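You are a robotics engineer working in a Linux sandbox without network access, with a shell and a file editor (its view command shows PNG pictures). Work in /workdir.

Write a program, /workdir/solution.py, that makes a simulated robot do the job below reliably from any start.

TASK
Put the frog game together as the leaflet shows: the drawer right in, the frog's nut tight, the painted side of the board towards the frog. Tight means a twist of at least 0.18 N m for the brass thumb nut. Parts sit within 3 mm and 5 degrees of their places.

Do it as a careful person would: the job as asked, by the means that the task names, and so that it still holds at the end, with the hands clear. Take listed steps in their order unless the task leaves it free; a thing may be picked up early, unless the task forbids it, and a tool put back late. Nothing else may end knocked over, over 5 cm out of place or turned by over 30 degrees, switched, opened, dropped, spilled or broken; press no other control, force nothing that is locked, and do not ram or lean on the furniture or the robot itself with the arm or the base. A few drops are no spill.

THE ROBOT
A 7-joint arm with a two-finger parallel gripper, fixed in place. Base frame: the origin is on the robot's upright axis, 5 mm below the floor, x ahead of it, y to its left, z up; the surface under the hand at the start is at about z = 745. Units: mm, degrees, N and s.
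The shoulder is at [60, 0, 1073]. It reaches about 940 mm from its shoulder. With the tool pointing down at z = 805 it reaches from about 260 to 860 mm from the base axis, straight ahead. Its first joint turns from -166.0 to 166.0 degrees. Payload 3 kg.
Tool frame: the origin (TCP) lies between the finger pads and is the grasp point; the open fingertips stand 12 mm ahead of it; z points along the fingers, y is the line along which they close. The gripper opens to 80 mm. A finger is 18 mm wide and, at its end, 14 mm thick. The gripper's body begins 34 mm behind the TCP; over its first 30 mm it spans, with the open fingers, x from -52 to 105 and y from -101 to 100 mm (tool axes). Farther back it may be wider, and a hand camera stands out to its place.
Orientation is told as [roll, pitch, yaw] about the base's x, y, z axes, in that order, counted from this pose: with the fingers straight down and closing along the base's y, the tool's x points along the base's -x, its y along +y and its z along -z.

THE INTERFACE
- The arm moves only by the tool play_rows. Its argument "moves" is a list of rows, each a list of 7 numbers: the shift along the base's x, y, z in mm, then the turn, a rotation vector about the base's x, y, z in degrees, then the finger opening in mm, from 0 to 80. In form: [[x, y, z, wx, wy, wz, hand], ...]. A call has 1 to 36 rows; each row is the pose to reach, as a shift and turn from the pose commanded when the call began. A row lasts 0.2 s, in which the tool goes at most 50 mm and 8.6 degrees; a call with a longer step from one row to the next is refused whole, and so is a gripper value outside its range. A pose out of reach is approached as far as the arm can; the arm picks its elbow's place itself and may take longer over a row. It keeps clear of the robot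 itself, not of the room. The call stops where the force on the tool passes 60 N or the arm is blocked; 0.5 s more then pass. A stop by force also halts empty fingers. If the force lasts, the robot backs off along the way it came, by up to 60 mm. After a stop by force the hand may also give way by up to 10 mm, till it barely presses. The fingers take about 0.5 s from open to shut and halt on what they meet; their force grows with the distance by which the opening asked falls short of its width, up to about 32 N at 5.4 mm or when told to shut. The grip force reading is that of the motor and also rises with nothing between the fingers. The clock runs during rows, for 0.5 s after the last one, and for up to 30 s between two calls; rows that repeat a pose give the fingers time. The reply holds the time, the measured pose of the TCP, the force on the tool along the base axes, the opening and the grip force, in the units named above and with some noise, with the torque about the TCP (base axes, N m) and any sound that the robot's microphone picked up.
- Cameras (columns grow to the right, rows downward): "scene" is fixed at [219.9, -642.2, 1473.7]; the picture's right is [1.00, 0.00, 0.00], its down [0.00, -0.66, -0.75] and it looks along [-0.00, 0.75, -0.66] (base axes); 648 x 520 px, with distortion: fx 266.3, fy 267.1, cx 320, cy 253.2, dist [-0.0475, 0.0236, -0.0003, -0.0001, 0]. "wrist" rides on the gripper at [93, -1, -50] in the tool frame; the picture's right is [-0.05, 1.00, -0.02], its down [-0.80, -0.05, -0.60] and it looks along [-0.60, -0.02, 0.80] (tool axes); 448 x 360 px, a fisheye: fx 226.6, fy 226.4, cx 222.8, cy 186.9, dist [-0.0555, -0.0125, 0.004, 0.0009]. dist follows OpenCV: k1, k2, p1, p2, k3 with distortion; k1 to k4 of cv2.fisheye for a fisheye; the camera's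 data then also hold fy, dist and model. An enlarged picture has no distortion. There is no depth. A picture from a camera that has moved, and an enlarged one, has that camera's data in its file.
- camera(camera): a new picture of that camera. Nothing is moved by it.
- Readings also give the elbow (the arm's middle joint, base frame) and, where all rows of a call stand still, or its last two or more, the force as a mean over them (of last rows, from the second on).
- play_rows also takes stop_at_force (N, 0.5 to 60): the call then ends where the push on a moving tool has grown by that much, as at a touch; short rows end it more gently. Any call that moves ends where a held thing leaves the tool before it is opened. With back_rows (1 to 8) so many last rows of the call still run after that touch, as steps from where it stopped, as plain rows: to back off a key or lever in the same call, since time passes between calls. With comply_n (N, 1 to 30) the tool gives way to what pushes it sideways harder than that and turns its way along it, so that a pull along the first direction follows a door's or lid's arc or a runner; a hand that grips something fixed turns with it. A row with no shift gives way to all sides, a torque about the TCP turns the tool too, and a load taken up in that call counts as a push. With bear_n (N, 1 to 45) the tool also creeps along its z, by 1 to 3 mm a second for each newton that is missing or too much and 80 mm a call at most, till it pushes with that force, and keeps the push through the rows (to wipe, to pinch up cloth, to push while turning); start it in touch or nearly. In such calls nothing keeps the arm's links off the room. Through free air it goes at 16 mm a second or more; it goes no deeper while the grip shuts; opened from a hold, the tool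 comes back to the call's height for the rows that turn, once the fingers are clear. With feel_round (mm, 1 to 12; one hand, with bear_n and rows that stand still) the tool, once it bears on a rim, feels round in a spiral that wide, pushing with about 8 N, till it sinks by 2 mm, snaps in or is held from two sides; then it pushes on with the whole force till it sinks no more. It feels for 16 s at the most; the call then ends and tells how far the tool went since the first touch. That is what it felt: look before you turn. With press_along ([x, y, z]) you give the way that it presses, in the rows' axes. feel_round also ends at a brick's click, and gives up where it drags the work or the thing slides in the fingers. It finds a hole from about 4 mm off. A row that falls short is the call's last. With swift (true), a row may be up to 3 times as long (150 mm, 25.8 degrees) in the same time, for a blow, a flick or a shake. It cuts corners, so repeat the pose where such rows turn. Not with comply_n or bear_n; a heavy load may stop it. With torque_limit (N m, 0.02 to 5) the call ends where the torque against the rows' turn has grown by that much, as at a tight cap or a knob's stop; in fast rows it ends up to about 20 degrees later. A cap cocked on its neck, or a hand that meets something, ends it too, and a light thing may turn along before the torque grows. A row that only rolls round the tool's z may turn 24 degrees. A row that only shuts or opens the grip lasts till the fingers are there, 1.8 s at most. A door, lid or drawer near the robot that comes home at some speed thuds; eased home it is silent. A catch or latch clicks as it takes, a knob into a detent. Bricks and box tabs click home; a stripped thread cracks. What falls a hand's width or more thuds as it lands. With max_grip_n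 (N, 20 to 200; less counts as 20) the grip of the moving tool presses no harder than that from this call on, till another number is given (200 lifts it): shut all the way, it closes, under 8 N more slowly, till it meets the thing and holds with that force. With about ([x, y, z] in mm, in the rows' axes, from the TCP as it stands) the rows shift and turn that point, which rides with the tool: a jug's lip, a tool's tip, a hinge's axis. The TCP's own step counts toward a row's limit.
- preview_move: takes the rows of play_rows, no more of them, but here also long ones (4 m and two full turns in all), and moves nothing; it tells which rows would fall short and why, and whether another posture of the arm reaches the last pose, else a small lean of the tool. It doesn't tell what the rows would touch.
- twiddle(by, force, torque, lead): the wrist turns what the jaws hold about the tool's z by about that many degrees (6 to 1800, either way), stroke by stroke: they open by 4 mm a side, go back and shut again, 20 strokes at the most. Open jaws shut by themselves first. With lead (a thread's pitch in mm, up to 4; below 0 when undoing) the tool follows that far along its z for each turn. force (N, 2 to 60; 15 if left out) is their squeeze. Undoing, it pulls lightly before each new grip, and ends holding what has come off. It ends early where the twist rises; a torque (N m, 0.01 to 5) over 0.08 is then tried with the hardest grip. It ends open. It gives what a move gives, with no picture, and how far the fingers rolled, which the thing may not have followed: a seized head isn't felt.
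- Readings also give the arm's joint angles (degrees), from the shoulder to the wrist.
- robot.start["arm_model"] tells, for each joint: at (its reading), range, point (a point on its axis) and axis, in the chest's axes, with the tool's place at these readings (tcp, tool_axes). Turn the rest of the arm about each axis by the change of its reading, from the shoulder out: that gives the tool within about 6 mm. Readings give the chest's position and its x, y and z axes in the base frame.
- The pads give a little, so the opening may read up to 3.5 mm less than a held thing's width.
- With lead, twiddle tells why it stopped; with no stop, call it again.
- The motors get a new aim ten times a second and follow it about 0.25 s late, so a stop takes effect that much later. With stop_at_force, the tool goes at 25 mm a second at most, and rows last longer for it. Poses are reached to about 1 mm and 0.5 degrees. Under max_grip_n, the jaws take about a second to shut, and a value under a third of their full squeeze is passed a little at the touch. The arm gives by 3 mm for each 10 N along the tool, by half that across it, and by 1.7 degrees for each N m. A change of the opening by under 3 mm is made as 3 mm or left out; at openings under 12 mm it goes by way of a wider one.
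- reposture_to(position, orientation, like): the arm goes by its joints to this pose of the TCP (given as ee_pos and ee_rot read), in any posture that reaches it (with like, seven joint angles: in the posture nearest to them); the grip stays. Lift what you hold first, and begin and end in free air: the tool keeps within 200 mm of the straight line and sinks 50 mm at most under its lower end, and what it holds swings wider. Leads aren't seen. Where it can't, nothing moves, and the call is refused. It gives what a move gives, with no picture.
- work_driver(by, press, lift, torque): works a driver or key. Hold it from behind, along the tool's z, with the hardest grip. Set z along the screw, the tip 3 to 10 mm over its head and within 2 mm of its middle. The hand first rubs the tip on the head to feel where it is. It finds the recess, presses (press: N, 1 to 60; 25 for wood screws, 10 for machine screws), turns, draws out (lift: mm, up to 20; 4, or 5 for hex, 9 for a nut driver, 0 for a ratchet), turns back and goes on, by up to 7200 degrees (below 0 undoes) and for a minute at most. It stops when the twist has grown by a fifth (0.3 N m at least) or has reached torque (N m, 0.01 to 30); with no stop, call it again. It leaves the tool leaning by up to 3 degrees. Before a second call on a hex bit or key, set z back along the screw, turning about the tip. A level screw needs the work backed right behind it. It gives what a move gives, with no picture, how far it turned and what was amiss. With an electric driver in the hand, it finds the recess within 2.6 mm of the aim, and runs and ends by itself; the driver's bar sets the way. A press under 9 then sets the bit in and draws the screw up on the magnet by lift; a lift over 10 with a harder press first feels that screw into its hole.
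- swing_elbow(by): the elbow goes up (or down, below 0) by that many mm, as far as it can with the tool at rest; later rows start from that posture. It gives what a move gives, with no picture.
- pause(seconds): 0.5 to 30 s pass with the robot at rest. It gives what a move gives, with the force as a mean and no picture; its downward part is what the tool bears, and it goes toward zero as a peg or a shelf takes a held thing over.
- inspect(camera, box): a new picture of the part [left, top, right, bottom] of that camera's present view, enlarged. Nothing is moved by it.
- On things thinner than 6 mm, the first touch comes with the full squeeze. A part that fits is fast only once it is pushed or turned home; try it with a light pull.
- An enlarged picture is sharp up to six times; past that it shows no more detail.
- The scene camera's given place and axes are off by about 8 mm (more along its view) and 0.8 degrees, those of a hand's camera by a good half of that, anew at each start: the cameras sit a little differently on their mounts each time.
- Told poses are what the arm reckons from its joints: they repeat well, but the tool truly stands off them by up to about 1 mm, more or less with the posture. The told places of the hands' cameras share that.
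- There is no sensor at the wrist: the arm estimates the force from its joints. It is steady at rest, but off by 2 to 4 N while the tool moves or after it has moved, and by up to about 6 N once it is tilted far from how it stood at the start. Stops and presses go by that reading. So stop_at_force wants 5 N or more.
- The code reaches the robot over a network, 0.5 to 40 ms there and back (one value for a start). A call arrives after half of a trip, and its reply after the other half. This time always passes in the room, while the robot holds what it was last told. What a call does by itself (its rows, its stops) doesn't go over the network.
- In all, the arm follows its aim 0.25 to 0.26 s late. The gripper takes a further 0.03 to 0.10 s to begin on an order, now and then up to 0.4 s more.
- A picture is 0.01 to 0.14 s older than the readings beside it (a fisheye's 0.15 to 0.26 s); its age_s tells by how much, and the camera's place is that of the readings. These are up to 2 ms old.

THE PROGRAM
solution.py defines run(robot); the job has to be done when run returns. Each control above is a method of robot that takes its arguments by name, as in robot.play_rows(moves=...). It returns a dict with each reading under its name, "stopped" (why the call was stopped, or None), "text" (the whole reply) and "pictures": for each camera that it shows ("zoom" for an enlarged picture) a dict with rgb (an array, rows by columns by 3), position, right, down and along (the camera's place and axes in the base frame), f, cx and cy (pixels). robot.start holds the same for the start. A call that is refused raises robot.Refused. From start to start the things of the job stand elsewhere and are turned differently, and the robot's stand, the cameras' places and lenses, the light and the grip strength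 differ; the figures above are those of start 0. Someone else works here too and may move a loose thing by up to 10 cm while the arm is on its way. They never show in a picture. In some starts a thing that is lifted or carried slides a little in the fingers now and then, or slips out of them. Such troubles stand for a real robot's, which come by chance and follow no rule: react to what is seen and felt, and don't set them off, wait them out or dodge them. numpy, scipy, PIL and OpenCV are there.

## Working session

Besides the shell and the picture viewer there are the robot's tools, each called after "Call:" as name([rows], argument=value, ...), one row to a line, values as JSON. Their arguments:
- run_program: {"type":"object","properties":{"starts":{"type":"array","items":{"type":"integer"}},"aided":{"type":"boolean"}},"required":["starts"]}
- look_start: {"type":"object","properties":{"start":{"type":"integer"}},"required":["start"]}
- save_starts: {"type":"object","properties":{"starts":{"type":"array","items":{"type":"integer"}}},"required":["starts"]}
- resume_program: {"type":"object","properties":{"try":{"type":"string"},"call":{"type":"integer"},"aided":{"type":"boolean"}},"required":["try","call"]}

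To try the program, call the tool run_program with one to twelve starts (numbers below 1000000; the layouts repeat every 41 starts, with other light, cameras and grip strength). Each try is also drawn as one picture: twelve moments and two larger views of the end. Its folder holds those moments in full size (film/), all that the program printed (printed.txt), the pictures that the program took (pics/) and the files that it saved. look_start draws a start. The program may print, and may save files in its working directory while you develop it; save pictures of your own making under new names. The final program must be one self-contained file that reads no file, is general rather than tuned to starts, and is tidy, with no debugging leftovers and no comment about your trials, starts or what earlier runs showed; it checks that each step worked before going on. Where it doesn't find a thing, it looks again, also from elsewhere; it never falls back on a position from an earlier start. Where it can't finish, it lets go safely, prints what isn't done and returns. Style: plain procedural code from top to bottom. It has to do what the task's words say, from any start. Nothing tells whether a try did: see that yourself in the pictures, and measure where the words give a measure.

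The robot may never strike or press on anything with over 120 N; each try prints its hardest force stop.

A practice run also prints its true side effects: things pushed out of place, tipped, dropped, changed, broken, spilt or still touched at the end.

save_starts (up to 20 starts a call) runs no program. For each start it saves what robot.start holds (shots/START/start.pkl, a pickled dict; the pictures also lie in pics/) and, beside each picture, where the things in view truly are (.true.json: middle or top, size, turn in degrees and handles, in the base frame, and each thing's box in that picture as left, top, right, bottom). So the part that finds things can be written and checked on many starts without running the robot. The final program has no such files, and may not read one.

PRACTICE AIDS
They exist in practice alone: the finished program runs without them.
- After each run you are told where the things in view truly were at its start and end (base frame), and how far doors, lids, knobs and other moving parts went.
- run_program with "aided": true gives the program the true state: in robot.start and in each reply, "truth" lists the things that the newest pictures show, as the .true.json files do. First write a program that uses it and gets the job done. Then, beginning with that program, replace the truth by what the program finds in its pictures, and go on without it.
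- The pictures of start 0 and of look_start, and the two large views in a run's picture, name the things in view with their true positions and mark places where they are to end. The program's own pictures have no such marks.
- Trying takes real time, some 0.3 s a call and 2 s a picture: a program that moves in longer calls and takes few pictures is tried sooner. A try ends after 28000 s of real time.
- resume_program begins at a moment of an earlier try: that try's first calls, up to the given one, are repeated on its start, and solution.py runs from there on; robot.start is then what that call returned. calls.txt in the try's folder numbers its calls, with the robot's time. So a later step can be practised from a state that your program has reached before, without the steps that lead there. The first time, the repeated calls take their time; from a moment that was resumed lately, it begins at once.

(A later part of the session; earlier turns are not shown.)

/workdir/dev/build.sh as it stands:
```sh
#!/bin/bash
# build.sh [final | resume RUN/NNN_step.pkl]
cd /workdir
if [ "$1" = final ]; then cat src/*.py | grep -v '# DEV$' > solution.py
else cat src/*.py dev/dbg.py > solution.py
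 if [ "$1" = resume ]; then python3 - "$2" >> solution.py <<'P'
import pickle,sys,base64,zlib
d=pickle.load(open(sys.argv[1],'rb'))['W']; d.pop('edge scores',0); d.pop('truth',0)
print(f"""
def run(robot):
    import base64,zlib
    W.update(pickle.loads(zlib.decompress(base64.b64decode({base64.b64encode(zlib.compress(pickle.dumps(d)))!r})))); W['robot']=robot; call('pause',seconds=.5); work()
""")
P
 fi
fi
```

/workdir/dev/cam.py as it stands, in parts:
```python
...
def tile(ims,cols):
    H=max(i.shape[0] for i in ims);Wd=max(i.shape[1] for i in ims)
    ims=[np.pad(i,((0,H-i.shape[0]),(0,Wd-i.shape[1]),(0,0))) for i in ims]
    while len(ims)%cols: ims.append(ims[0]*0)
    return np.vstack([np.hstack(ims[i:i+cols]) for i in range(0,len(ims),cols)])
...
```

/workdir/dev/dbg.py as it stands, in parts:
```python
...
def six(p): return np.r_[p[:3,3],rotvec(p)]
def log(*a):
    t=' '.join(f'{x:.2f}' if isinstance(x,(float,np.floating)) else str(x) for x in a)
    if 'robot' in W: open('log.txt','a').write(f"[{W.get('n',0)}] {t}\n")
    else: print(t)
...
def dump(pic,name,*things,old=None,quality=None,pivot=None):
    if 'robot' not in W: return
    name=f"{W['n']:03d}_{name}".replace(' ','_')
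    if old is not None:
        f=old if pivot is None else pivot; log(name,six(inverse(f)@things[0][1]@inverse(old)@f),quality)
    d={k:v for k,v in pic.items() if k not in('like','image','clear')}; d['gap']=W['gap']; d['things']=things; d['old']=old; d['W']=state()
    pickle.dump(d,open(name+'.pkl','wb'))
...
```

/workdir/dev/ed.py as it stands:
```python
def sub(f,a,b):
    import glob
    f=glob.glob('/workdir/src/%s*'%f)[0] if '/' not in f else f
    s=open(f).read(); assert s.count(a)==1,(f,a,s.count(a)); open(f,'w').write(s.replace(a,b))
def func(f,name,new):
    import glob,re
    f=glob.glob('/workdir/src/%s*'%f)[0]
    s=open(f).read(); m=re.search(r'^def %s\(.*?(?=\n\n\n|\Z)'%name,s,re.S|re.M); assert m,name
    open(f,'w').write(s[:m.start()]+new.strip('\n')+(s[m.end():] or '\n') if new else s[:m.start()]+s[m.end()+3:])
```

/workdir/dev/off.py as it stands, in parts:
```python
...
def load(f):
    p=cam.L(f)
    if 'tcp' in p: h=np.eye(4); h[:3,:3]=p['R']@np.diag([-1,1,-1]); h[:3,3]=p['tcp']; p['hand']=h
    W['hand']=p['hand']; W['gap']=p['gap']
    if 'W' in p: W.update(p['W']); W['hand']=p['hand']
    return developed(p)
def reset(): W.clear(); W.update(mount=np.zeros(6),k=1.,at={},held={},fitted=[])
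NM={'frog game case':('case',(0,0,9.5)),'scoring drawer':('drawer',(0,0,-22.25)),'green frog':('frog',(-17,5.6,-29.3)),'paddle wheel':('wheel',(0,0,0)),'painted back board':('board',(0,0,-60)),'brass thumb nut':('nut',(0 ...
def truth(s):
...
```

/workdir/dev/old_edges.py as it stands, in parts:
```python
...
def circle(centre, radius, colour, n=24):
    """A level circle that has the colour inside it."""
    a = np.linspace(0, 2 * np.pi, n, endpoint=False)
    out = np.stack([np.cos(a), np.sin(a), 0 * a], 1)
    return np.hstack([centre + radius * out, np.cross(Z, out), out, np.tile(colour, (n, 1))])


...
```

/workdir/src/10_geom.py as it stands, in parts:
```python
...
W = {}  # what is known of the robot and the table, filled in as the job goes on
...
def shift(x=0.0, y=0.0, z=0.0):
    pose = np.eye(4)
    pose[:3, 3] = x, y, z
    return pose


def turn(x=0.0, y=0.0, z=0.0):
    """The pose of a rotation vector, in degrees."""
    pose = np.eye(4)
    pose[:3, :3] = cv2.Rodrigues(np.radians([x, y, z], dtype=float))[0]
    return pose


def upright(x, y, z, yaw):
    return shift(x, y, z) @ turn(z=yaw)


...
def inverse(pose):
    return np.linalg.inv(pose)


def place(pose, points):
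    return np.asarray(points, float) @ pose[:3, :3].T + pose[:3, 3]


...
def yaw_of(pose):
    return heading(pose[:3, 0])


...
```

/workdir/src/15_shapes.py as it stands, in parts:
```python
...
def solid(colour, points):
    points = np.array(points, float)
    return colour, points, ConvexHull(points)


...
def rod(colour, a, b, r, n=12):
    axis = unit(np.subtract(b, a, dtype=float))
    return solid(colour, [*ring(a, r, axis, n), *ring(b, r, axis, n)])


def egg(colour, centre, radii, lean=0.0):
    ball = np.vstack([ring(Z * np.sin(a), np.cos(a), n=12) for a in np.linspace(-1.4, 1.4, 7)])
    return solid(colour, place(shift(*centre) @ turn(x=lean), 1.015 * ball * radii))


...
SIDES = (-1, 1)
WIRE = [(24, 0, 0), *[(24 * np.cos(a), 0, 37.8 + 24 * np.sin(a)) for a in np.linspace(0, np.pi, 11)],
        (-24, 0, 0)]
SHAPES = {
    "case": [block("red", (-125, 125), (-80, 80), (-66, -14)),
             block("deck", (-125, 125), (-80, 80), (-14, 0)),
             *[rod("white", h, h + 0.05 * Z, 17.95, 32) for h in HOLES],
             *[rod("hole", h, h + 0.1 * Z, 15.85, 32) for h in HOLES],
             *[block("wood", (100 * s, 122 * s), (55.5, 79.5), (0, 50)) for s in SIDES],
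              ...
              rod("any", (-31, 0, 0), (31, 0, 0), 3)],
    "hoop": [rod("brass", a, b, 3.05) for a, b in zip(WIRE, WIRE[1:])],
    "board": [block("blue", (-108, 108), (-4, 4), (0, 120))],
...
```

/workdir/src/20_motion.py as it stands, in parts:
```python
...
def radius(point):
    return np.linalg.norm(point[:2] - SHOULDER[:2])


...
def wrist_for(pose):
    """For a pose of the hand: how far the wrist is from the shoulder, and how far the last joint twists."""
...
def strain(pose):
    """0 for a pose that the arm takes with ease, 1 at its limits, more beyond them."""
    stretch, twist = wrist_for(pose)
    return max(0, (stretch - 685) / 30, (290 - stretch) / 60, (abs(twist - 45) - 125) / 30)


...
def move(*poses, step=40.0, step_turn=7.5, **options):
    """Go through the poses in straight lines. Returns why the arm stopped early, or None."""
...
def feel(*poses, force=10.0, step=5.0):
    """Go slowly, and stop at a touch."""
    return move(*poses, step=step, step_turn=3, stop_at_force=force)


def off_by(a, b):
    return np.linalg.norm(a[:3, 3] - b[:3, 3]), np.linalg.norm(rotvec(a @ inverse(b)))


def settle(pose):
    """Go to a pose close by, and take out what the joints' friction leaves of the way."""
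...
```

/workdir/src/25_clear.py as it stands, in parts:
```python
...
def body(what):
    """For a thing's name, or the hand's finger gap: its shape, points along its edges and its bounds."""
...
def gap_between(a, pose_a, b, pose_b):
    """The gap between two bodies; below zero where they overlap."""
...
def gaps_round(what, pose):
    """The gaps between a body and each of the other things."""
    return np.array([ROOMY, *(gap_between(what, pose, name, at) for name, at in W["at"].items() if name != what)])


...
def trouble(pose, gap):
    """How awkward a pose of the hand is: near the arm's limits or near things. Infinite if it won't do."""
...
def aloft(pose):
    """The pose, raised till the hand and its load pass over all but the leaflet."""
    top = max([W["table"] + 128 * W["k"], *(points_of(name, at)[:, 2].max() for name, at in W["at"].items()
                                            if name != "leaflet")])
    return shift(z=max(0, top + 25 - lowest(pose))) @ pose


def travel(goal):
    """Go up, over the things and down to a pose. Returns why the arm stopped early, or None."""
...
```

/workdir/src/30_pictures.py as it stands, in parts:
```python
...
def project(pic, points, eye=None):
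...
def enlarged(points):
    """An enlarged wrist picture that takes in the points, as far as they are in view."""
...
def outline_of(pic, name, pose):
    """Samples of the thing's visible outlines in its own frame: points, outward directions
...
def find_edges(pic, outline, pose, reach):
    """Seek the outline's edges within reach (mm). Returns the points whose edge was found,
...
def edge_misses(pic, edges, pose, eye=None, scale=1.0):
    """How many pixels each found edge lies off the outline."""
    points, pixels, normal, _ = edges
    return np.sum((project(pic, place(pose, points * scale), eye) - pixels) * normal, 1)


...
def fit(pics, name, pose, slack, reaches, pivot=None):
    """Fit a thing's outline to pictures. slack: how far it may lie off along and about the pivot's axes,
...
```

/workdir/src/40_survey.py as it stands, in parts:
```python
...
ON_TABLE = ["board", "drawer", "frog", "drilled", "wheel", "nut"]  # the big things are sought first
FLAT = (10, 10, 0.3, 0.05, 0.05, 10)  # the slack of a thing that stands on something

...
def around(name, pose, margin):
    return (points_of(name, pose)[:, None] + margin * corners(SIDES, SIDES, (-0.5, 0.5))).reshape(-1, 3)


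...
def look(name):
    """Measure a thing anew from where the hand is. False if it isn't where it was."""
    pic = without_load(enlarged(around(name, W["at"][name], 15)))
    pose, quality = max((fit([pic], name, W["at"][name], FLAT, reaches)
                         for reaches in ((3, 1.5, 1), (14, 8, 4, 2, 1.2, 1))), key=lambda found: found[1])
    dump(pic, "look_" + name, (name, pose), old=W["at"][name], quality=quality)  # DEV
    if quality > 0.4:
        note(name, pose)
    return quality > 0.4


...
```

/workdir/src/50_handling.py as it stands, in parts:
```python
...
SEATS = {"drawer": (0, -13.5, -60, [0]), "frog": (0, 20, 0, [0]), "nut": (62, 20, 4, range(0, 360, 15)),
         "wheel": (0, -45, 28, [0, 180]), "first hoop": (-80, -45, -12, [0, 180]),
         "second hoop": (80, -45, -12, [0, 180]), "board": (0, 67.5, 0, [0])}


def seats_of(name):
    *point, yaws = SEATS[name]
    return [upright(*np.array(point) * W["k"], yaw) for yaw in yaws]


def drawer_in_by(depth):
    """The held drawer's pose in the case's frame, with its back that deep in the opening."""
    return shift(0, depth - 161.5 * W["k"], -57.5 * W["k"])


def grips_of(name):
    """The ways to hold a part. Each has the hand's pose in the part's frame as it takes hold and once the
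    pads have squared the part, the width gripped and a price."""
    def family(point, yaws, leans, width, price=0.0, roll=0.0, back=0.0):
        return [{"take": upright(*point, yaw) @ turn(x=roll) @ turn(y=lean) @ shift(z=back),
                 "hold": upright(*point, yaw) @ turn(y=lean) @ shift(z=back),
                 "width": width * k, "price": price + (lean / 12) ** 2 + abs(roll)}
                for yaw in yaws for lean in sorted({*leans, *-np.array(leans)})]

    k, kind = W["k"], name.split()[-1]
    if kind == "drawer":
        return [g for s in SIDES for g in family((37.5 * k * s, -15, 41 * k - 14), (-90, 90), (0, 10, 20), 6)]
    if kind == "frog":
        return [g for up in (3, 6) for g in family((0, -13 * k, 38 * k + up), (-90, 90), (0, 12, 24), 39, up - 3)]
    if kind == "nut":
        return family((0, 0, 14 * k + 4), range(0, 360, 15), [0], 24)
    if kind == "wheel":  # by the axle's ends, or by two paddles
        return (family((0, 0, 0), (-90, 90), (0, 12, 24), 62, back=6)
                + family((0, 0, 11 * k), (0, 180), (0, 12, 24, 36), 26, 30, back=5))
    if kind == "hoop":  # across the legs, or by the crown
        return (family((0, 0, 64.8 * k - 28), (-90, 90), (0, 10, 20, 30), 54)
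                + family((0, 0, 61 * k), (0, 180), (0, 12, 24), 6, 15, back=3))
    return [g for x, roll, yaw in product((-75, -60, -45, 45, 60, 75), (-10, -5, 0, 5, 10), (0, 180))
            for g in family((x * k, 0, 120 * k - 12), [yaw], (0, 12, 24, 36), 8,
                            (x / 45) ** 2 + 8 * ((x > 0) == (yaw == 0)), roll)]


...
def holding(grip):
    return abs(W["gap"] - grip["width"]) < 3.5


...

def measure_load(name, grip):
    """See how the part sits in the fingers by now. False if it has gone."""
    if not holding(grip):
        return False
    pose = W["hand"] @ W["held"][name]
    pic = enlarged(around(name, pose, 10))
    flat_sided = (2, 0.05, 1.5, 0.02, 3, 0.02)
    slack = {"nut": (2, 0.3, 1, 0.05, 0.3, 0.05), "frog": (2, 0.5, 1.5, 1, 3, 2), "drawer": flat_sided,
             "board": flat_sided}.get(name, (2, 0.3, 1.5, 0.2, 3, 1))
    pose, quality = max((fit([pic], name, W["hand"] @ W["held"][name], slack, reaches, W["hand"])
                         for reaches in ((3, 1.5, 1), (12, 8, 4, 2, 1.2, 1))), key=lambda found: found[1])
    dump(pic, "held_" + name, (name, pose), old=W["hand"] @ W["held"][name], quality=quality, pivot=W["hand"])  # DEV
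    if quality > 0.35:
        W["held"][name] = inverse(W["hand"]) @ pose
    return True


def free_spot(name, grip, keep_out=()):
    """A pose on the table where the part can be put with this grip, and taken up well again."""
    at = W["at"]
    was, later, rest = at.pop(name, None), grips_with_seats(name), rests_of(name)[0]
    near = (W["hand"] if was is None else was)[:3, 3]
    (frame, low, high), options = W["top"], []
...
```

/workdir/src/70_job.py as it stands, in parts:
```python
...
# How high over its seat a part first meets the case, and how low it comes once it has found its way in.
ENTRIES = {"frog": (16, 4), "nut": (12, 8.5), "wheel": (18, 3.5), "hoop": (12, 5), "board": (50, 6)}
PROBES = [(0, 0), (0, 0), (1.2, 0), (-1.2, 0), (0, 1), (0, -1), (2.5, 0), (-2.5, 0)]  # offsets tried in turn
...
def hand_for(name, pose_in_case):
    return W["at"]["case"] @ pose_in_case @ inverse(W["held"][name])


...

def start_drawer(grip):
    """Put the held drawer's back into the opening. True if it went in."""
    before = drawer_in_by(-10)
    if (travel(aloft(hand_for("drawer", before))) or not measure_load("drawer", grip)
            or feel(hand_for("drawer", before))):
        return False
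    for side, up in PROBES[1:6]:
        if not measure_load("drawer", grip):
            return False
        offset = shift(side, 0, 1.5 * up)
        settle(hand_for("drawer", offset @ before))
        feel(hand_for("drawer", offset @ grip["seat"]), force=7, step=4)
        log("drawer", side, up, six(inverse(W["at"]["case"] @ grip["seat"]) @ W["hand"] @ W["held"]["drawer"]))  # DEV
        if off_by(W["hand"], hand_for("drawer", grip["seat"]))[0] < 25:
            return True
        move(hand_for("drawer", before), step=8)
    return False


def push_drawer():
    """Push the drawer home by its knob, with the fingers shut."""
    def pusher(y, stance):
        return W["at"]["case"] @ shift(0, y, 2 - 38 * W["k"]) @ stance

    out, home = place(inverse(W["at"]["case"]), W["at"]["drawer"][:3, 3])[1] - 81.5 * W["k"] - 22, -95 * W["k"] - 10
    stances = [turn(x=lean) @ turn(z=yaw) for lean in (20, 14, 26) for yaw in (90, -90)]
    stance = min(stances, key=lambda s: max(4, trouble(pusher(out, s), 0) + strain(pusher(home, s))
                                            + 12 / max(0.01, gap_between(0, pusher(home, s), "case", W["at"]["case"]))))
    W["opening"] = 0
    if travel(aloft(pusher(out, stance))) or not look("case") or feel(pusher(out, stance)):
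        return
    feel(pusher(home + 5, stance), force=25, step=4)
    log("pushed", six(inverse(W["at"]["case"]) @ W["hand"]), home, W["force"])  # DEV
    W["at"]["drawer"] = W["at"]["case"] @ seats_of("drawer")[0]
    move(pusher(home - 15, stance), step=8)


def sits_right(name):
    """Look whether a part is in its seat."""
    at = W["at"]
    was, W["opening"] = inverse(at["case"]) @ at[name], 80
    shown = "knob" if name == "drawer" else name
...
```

View /tmp/a.png

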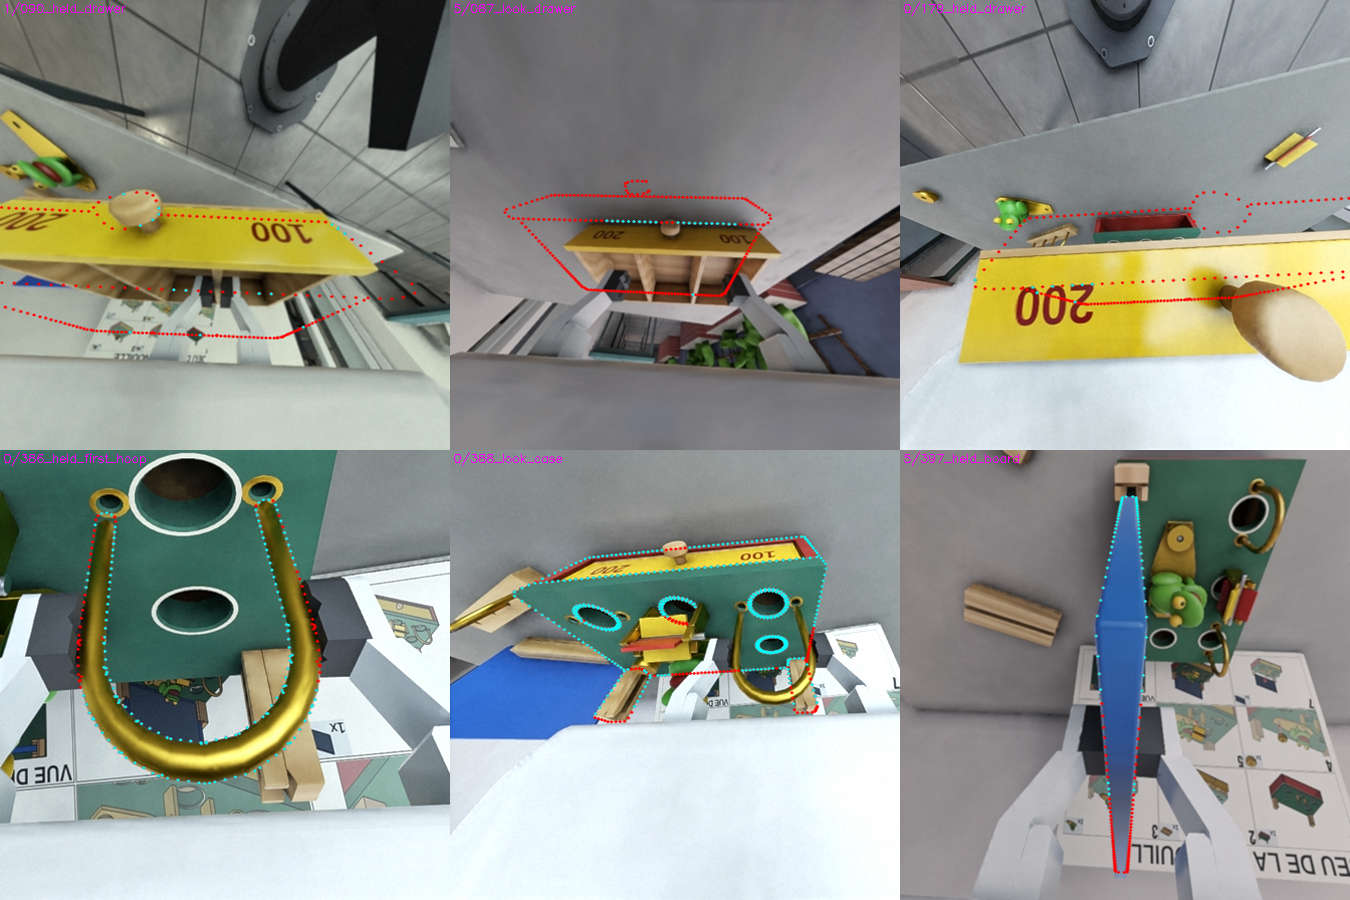

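```bash
cd /workdir && cat > /tmp/h.py <<'E'
exec(open('/workdir/dev/off.py').read())
ims=[]
for f in ['020_start0/380_held_first_hoop','020_start13/277_held_first_hoop']:
    reset(); p=load(f'runs/{f}.pkl'); n,pose=p['things'][0]; pose=p['old']
    s=2; im=cv2.resize(p['rgb'],None,fx=s,fy=s,interpolation=cv2.INTER_CUBIC)
    o=outline_of(p,n,pose); e=find_edges(p,o,pose,1.5)
    for pts,c in ((project(p,place(pose,o[0])),(255,0,0)),(e[1],(0,255,255))):
        for q in pts: cv2.circle(im,tuple((((q+.5)*s-.5)*8).round().astype(int).tolist()),9,c,-1,cv2.LINE_AA,3)
    print(im.shape,p['f']); ims.append(im[:,100:-100])
cam.W('/tmp/a.png',cam.tile(ims,2))
E
python3 /tmp/h.py
```

```text
(896, 896, 3) 403.8
(896, 896, 3) 314.2
```

View /tmp/a.png

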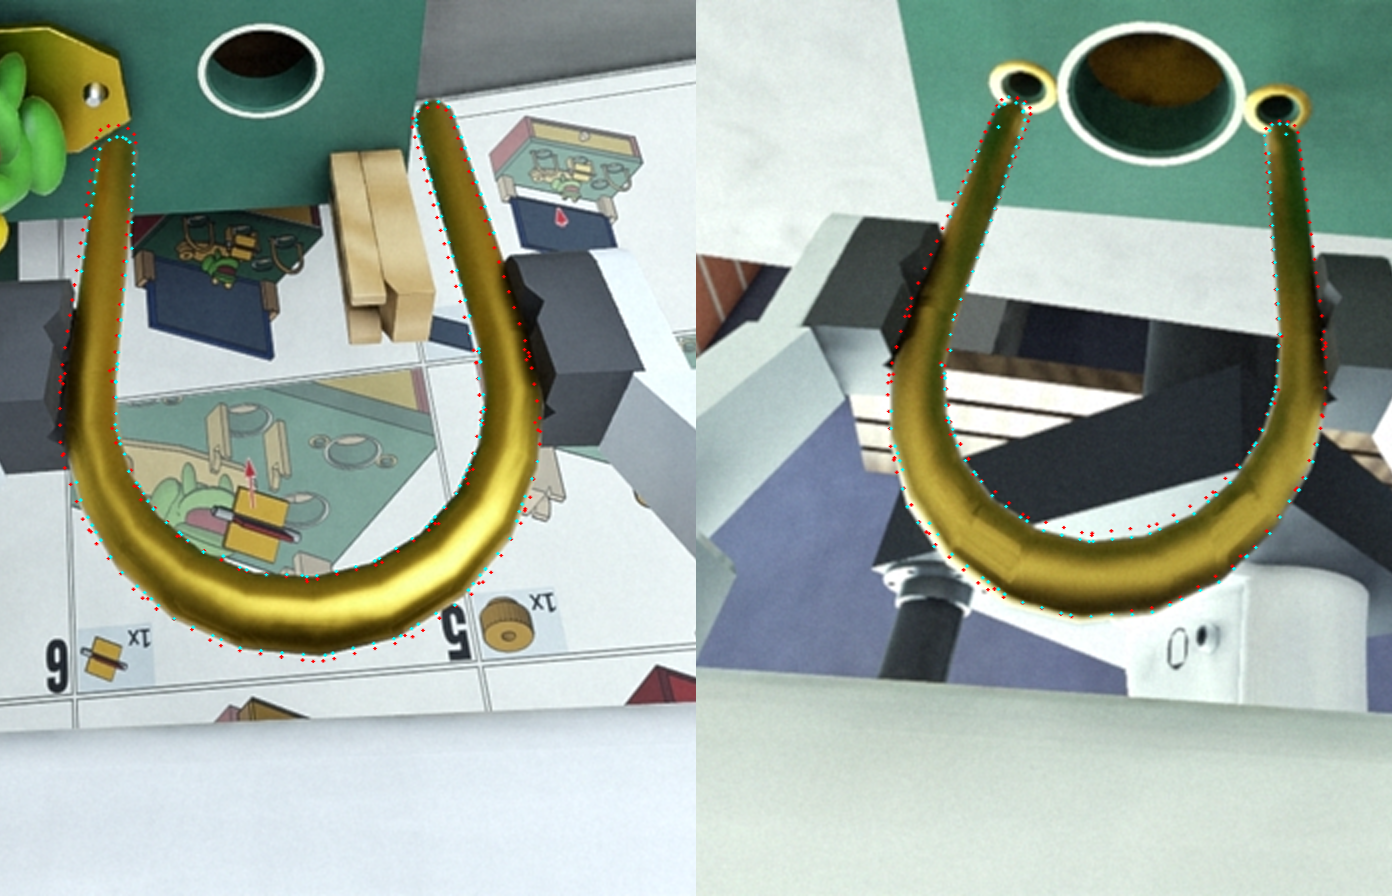

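```bash
cd /workdir && cat > /tmp/h.py <<'E'
exec(open('/workdir/dev/off.py').read())
for nm in ('brass hoop','green frog','paddle wheel','brass thumb nut','scoring drawer','painted back board'):
    print(nm,np.mean([[np.array(t['size'])/T[0]['size'][0]*250 for t in T if t['name']==nm][0] for T in map(cam.truth,range(41)) if any(t['name']==nm for t in T)],0))
def hoop(r,n,h=38,tip=2.8):
    wire=[(24,0,tip),*[(24*np.cos(a),0,h+24*np.sin(a)) for a in np.linspace(0,np.pi,n+1)],(-24,0,tip)]
    ball=egg("brass",(0,0,0),(r,r,r))[1]
    return [solid("brass",[*(ball+a),*(ball+b)]) for a,b in zip(wire,wire[1:])]
for args in (None,(2.8,8),(2.8,10),(2.7,8),(2.8,8,38,0)):
  if args: SHAPES['hoop']=hoop(*args)
  print(args); qs=[]
  for run in ('020_start0','020_start13','020_start5'):
    for h in ('first','second'):
        fs=sorted(glob.glob(f'runs/{run}/*held_{h}*')); nom=None
        for f in fs[:3]:
            reset(); p=load(f); n=p['things'][0][0]
            if nom is None: nom=inverse(p['hand'])@p['old']
            pose,q=fit([p],n,p['hand']@nom,(2,.3,1.5,.2,3,2),(3,1.5,1,1),p['hand'])
            e=find_edges(p,outline_of(p,n,pose),pose,1); m=np.median(np.abs(edge_misses(p,e,pose)))
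            qs.append(np.r_[six(inverse(p['hand'])@pose@inverse(nom)),q,m,place(inverse(p['hand']),pose[:3,3])-nom[:3,3]])
  qs=np.array(qs); print(qs.mean(0)); print(qs.std(0))
  if args==(2.8,8): print(qs)
E
python3 /tmp/h.py
```

```text
brass hoop [53.98  5.96 64.81]
green frog [114.94  59.25  58.57]
paddle wheel [61.98 25.89 25.89]
brass thumb nut [25.07 25.07 14.05]
scoring drawer [223.99 162.95  44.48]
painted back board [215.92   8.03 119.95]
None
[-0.41  0.04  0.21  0.    0.17  0.42  0.77  0.76 -0.54  0.04  0.22]
[0.35 0.14 0.34 0.05 1.18 1.35 0.06 0.09 0.92 0.15 0.35]
(2.8, 8)
[-0.13  0.03  0.07 -0.03  0.83  0.78  0.74  0.6  -0.72 -0.    0.08]
[0.31 0.13 0.38 0.06 0.5  1.93 0.08 0.12 0.38 0.17 0.37]
[[ 0.11  0.13 -0.47 -0.04  0.99  4.36  0.89  0.52 -0.6   0.06 -0.46]
 [ 0.17  0.09 -0.44 -0.02  1.05  4.34  0.75  0.64 -0.58  0.03 -0.43]
 [ 0.02 -0.19 -0.2  -0.05  2.13  4.12  0.65  0.85 -1.51 -0.29 -0.17]
 [-0.1   0.34  0.64  0.12  1.02  0.07  0.82  0.53 -0.85  0.42  0.65]
 [-0.2  -0.    0.91 -0.07  0.88  0.12  0.71  0.64 -0.85 -0.06  0.91]
 [ 0.07 -0.04 -0.2  -0.1   0.59 -0.28  0.77  0.83 -0.34 -0.1  -0.19]
 [ 0.52  0.05 -0.03 -0.12  0.64  0.1   0.63  0.59  0.06 -0.03 -0.02]
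 [-0.05  0.09 -0.1   0.02  0.65 -0.24  0.72  0.5  -0.51  0.11 -0.1 ]
 [-0.64 -0.1   0.2  -0.09  0.12  0.    0.66  0.6  -0.72 -0.16  0.2 ]
 [-0.35 -0.17  0.1  -0.03  1.03 -0.56  0.81  0.47 -1.   -0.19  0.11]
 [-0.62  0.01  0.07  0.01  0.37 -0.65  0.68  0.59 -0.85  0.02  0.07]
 [-0.39  0.11  0.16 -0.08  1.22 -0.49  0.84  0.48 -1.18  0.06  0.17]
 [-0.31  0.07  0.3   0.01  0.15 -0.69  0.67  0.49 -0.4   0.07  0.3 ]]
(2.8, 10)
[-0.12  0.02 -0.08 -0.03  0.76  0.82  0.73  0.62 -0.65 -0.01 -0.07]
[0.31 0.13 0.37 0.06 0.5  1.93 0.05 0.11 0.39 0.16 0.37]
(2.7, 8)
[-0.01  0.04  0.08 -0.01  0.73  0.58  0.69  0.73 -0.53  0.02  0.09]
[0.36 0.13 0.39 0.05 0.73 1.76 0.06 0.1  0.56 0.15 0.39]
(2.8, 8, 38, 0)
[-0.24  0.05  0.19  0.01 -0.34  0.19  0.72  0.68 -0.01  0.06  0.19]
[0.3  0.12 0.36 0.05 0.69 1.66 0.05 0.08 0.61 0.14 0.36]
```

```bash
cd /workdir && cat > /tmp/h.py <<'E'
exec(open('/workdir/dev/off.py').read())
reset(); p=load('runs/020_start1/090_held_drawer.pkl'); n='drawer'; nom=inverse(p['hand'])@p['old']; print(six(nom))
R=[]
t=time.time()
for x,z,ry in product((-8,8),(-20,-10,0),(-10,0,10,20)):
    pose,q=fit([p],n,p['hand']@shift(x,0,z)@turn(y=ry)@nom,(8,.05,8,.02,10,.02),(12,8,4,2,1.2,1),p['hand']); R.append((q,six(inverse(p['hand'])@pose@inverse(nom)),x,z,ry))
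print(time.time()-t)
for r in sorted(R,key=lambda r:-r[0])[:10]: print(r)
E
python3 /tmp/h.py; dev/lg.py -a 020_start1 | sed -n '3,22p'; sed -n 82,92p runs/020_start1/calls.txt
```

```text
[  9.7  -39.32 -31.2   -7.8    7.8  -89.75]
1.3504362106323242
(np.float64(0.7134502923976608), array([ -4.26,   0.  , -20.91,   0.01,   5.83,  -0.  ]), 8, -10, 0)
(np.float64(0.7052023121387283), array([ -4.92,   0.  , -20.59,   0.01,   5.96,  -0.01]), 8, -20, 0)
(np.float64(0.6994219653179191), array([ -4.92,   0.  , -20.59,   0.01,   5.95,  -0.01]), 8, -20, -10)
(np.float64(0.6976744186046512), array([ -4.98,   0.  , -20.56,   0.01,   5.96,  -0.01]), -8, -20, 10)
(np.float64(0.6976744186046512), array([ -5.02,   0.  , -20.53,   0.01,   5.97,  -0.01]), -8, -10, 0)
(np.float64(0.6936416184971098), array([ -4.91,   0.  , -20.6 ,   0.01,   5.96,  -0.01]), 8, -20, 10)
(np.float64(0.6918604651162791), array([ -4.96,   0.  , -20.57,   0.01,   5.96,  -0.01]), 8, -10, -10)
(np.float64(0.6878612716763006), array([ -4.98,   0.  , -20.57,   0.01,   5.96,  -0.01]), -8, -20, 0)
(np.float64(0.686046511627907), array([ -5.  ,   0.  , -20.55,   0.01,   5.96,  -0.01]), -8, -20, -10)
(np.float64(0.686046511627907), array([ -5.03,   0.  , -20.53,   0.01,   5.97,  -0.01]), -8, -10, -10)
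[52] room 0.00 0.00 0.00
[52] plan drawer inf None
[52] aside drawer [357.4 406.3 748.3 0. 0. 120.]
[55] 055_look_drawer [-0.6 0.4 -0.4 -0.0 0.0 0.01] 0.80
[58] 058_look_drawer [0.3 -0.1 -0.1 -0.0 -0. -0.] 0.73
[64] grip drawer 6.4 6.2 [-0.0 0.6 0.0 -0.2 -0.0 -0.01]
[67] 067_held_drawer [0.0 -0. -0.0 -0. -0.3 -0.] 0.76
[70] play_rows row 8: TOUCH [390. 379.1 776.6] [-0.4 -0.9 -0.2] gap 6.40 j -0.50 18.20
[73] plan drawer 2.0 (([-39.3, -15., 28.9, 7.8, -7.8, 89.75]), (0.0))
[76] 076_look_case [0.3 -0.0 -0.0 0.0 -0. 0.03] 0.97
[79] 079_look_drawer [1.3 0.8 0.1 0.0 0. 0.12] 0.91
[82] 082_look_drawer [0.5 -0.0 0.1 0.0 -0.0 0.18] 0.81
[86] grip drawer 6.4 6.2 [-0.0 0.1 -0.0 -0.0 -0.0 0.09]
[90] 090_held_drawer [-2.5 0. -2.1 0. -3.4 -0.] 0.06
[91] play_rows row 30: TOUCH [452.2 91. 796.7] [-1. -1.2 -2.9] gap 6.10 j 3.40 -86.70
[93] play_rows row 30: TOUCH [389.4 379.9 797.3] [-1. -1.2 -0.6] gap 6.10 j 2.30 -165.10
[96] AMISS drawer
[117] again [-0.6 -0.0 0.0 0. -0.0 -0.12] 0.90
[117] room 0.31 0.31 0.31
[117] plan drawer 2.0 (([-39.3, -15., 28.9, 7.8, -7.8, 89.75]), (0.0))
82 150.3 s inspect
83 151.4 s play_rows
84 154.2 s play_rows
85 154.9 s play_rows
86 156.1 s play_rows
87 158.1 s play_rows
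88 164.9 s play_rows
89 165.9 s pause
90 166.0 s inspect
91 172.8 s play_rows
92 179.6 s play_rows
```

```bash
cd /workdir && cat dev/maps.py; cat > /tmp/h2.py <<'E'
exec(open('/workdir/dev/off.py').read())
reset(); p=load('runs/020_start1/261_step_wheel.pkl')
pose=W['at']['wheel']; print(six(pose),radius(pose[:3,3]), list(W['at']))
print(place(inverse(upright(*W['at']['leaflet'][:3,3],yaw_of(W['at']['leaflet']))),pose[:3,3]),np.linalg.norm(W['at']['leaflet'][:3,0])*W['k'],yaw_of(W['at']['leaflet']))
for g in grips_of('wheel'):
    h=pose@g['take']; print(six(g['take']),round(g['width']),np.array(wrist_for(h)),round(strain(h),2),gaps_round(round(min(80,g['width']+16)),h)[[2,list(W['at']).index('wheel')+1]],round(place(h,body(40)[1])[:,2].min()-W['table'],1))
E
python3 /tmp/h2.py
```

```text
exec(open('/workdir/dev/off.py').read())
COL={'red':(200,60,40),'deck':(40,140,110),'white':(255,255,255),'hole':(0,0,0),'wood':(210,170,110),'any':(150,150,150),'yellow':(240,220,0),'brass':(200,160,30),'green':(60,200,40),'blue':(40,80,230)}
def canvas(a0,S=.36):
    im=np.full((int(800*S),int(1250*S),3),70,np.uint8)
    def px(P):
        q=place(turn(z=-a0)@shift(-60),np.c_[np.asarray(P)[:,:2],np.zeros(len(P))]); return np.stack([(625-q[:,1])*S,(1050-q[:,0])*S],1)
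    for r in (400,600,800): cv2.polylines(im,[px([polar(a0+a,r,0) for a in range(-80,81,4)]).astype(np.int32)],False,(100,100,100))
    return im,px
def paint(im,px,at):
    for n,p in at.items():
        for c,v,_ in sorted(shape_of(n),key=lambda s:s[1][:,2].max()): fill(im,px(place(p,v*W['k'])),COL.get(c,(255,255,255)))
def layout(s):
    o,k,tb=truth(s); W['k']=k; W['table']=tb; o.pop('hoop'); o={'groove':o['board']@shift(z=-6*k),**o}; return o
if __name__=='__main__':
    ims=[]
    for s in range(int(sys.argv[1]),int(sys.argv[2])):
        reset(); o=layout(s); k=W['k']; im,px=canvas(bearing(o['case'][:3,3])); paint(im,px,o)
        cv2.polylines(im,[px(place(o['case'],k*np.array([[-113,-80,0],[113,-80,0],[113,-250,0],[-113,-250,0]]))).astype(np.int32)],True,(255,0,255))
        cv2.putText(im,f"{s} b{bearing(o['case'][:3,3]):.0f} k{k:.2f}",(4,16),0,.5,(255,255,255)); ims.append(im)
    cam.W('/tmp/a.png',cam.tile(ims,4))
[ 712.97  509.18  761.89   -0.      0.01 -115.88] 828.0336962219369 ['case', 'leaflet', 'board', 'groove', 'drilled', 'first hoop', 'second hoop', 'wheel', 'drawer', 'frog', 'nut']
[-276.23   27.82   13.59] 1.0349999999999997 -56.435343631968266
[ -0.     2.44   5.48 -18.82 -18.82 -88.56] 65 [790.1  125.55] 3.5 [-54.21   7.15] 4.1
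[ -0.     1.25   5.87  -9.42  -9.42 -89.64] 65 [766.79 121.6 ] 2.73 [-40.17   7.15] 5.6
[  0.   0.   6.   0.   0. -90.] 65 [746.52 116.17] 2.05 [-32.05   7.15] 7.4
[  0.    -1.25   5.87   9.42   9.42 -89.64] 65 [730.15 109.19] 1.51 [-18.23   7.15] 5.6
[  0.    -2.44   5.48  18.82  18.82 -88.56] 65 [718.51  99.2 ] 1.12 [-3.47  7.15] 4.1
[ -0.    -2.44   5.48  18.82 -18.82  88.56] 65 [718.51 -80.8 ] 1.12 [20.    7.15] 4.1
[-0.   -1.25  5.87  9.42 -9.42 89.64] 65 [730.15 -70.81] 1.51 [20.    7.15] 5.6
[ 0.  0.  6.  0.  0. 90.] 65 [746.52 -63.83] 2.05 [13.28  7.15] 7.4
[ 0.    1.25  5.87 -9.42  9.42 89.64] 65 [766.79 -58.4 ] 2.73 [1.31 7.15] 5.6
[  0.     2.44   5.48 -18.82  18.82  88.56] 65 [790.1  -54.45] 3.5 [-21.07   7.15] 4.1
[ -2.94   0.    15.58   0.   -36.     0.  ] 27 [871.53 202.33] 6.22 [-17.64   5.59] -6.2
[ -2.03   0.    16.1    0.   -24.     0.  ] 27 [827.89 202.67] 4.76 [-19.23   5.88] 14.8
[ -1.04   0.    16.42   0.   -12.     0.  ] 27 [785.07 203.88] 3.34 [-20.53   5.47] 16.1
[ 0.    0.   16.53  0.    0.    0.  ] 27 [745.21 206.17] 2.01 [-20.82   5.37] 17.9
[ 1.04  0.   16.42  0.   12.    0.  ] 27 [710.61 211.11] 1.37 [-21.13   5.47] 16.1
[ 2.03  0.   16.1   0.   24.    0.  ] 27 [684.52 223.64] 1.79 [-20.66   5.84] 14.8
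[ 2.94  0.   15.58  0.   36.    0.  ] 27 [ 675.61 -107.35] 0.91 [-19.67   5.55] 13.8
[  2.94  -0.    15.58  55.62  -0.   171.19] 27 [675.61  72.65] 0 [-19.67   5.59] -6.2
[  2.03  -0.    16.1   37.42  -0.   176.07] 27 [684.52  43.64] 0 [-20.66   5.88] 14.8
[  1.04  -0.    16.42  18.82  -0.   179.01] 27 [710.61  31.11] 0.85 [-21.13   5.47] 16.1
[  0.     0.    16.53   0.     0.   180.  ] 27 [745.21  26.17] 2.01 [-20.82   5.37] 17.9
[ -1.04   0.    16.42 -18.82   0.   179.01] 27 [785.07  23.88] 3.34 [-20.53   5.47] 16.1
[ -2.03   0.    16.1  -37.42   0.   176.07] 27 [827.89  22.67] 4.76 [-19.23   5.84] 14.8
[ -2.94   0.    15.58 -55.62   0.   171.19] 27 [871.53  22.33] 6.22 [-17.64   5.55] 13.8
```

```bash
cd /workdir && python3 - <<'P'
exec(open('dev/ed.py').read())
sub('15','37.8 + 24 * np.sin(a)) for a in np.linspace(0, np.pi, 11)]','38 + 24 * np.sin(a)) for a in np.linspace(0, np.pi, 9)]')
sub('15','rod("brass", a, b, 3.05)','rod("brass", a, b, 2.9)')
sub('40','''    pose, quality = max((fit([pic], name, W["at"][name], FLAT, reaches)
''','''    slack = np.add(FLAT, [0, 0, 0.3 * (name == "case"), 0, 0, 0])
    pose, quality = max((fit([pic], name, W["at"][name], slack, reaches)
''')
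sub('40','FLAT = (10, 10, 0.3, 0.05, 0.05, 10)','FLAT = (10, 10, 0.03, 0.02, 0.02, 10)')
sub('50','''"first hoop": (-80, -45, -12, [0, 180]),
         "second hoop": (80, -45, -12, [0, 180])''','''"first hoop": (-80, -45, -11, [0, 180]),
         "second hoop": (80, -45, -11, [0, 180])''')
func('50','seats_of','''
def seats_of(name):
    *point, yaws = SEATS[name]
    spins = range(-48, 49, 12) if name == "wheel" else [0]
    return [upright(*np.array(point) * W["k"], yaw) @ turn(x=spin) for yaw in yaws for spin in spins]
''')
sub('50','family((0, 0, 0), (-90, 90), (0, 12, 24), 62, back=6)','family((0, 0, 0), (-90, 90), (0, 12, 24, 36, 48), 62, back=6)')
func('50','measure_load','''
def measure_load(name, grip):
    """See how the part sits in the fingers by now. False if it has gone or can't be made out."""
    if not holding(grip):
        return False
    hand, held = W["hand"], W["held"][name]
    flat_sided = name in ("drawer", "board")
    slack = (2, 0.05, 2, 0.02, 3, 0.02) if flat_sided else {
        "nut": (2, 0.3, 1, 0.05, 0.3, 0.05), "frog": (2, 0.5, 1.5, 1, 3, 2)}.get(name, (2, 0.3, 1.5, 0.2, 3, 3))
    pic = enlarged(around(name, hand @ held, 10))
    pose, quality = fit([pic], name, hand @ held, slack, (3, 1.5, 1), hand)
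    for down, tipped in product((0, 10, 20), (0, -12, 12)):
        start = shift(z=-down) @ hand @ turn(y=tipped) @ held
        slid = fit([pic], name, start, slack, (12, 8, 4, 2, 1.2, 1), hand)
        if slid[1] > quality + 0.1:
            pose, quality = slid
    dump(pic, "held_" + name, (name, pose), old=hand @ held, quality=quality, pivot=hand)  # DEV
    distance, angle = off_by(pose @ inverse(held), hand)
    if quality > 0.3 and (distance > 3 or angle > 2.2 or not flat_sided):  # else the pads tell it better
        W["held"][name] = inverse(hand) @ pose
    return quality > 0.3
''')
sub('70','"hoop": (12, 5)','"hoop": (11, 3)')
func('70','start_drawer','''
def start_drawer(grip):
    """Put the held drawer's back into the opening. True if it went in."""
    before = drawer_in_by(-8)
    if (travel(aloft(hand_for("drawer", before))) or not measure_load("drawer", grip)
            or feel(aloft(hand_for("drawer", before)), hand_for("drawer", before))):
        return False
    for side, up in ((0, 0), (0, -1.8), (1.2, 0), (-1.2, 0), (0, 1.8)):
        if not measure_load("drawer", grip) or off_by(inverse(W["held"]["drawer"]), grip["hold"])[0] > 10:
            return False
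        offset = shift(side, 0, up)
        settle(hand_for("drawer", offset @ before))
        if not feel(hand_for("drawer", offset @ drawer_in_by(15)), force=7, step=1.5):
            feel(hand_for("drawer", offset @ grip["seat"]), force=7, step=4)
        log("drawer", side, up, six(inverse(W["at"]["case"] @ grip["seat"]) @ W["hand"] @ W["held"]["drawer"]))  # DEV
        if off_by(W["hand"], hand_for("drawer", grip["seat"]))[0] < 25:
            return True
        move(hand_for("drawer", before), step=8)
    return False
''')
func('70','push_drawer','''
def push_drawer():
    """Push the drawer home by its knob, with the fingers shut, till the case itself begins to slide."""
    def pusher(y, stance):
        return W["at"]["case"] @ shift(0, y, 2 - 38 * W["k"]) @ stance

    def drawer():
        return place(inverse(W["at"]["case"]), W["at"]["drawer"][:3, 3])

    knob, home = 81.5 * W["k"] + 22, -95 * W["k"] - 10
    stances = [turn(x=lean) @ turn(z=yaw) for lean in (20, 14, 26) for yaw in (90, -90)]
    stance = min(stances, key=lambda s: max(4, trouble(pusher(drawer()[1] - knob, s), 0) + strain(pusher(home, s))
                                            + 12 / max(0.01, gap_between(0, pusher(home, s), "case", W["at"]["case"]))))
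    W["opening"] = 0
    if (travel(aloft(pusher(drawer()[1] - knob, stance))) or not look("case") or abs(drawer()[0]) > 5
            or feel(aloft(pusher(drawer()[1] - knob, stance)), pusher(drawer()[1] - knob, stance))):
        return
    feel(pusher(home + 4, stance), force=25, step=4)
    log("pushed", six(inverse(W["at"]["case"]) @ W["hand"]), home, W["force"])  # DEV
    W["at"]["drawer"] = W["at"]["case"] @ seats_of("drawer")[0]
    move(shift(*(-20 * W["at"]["case"][:3, 1])) @ W["hand"], step=8)
''')
P
dev/build.sh; rm -rf runs/019_*/[12]*_ov.pkl; df -h /workdir | tail -1
```

```text
/dev/vda        252G  2.2G   79G   3% /
```

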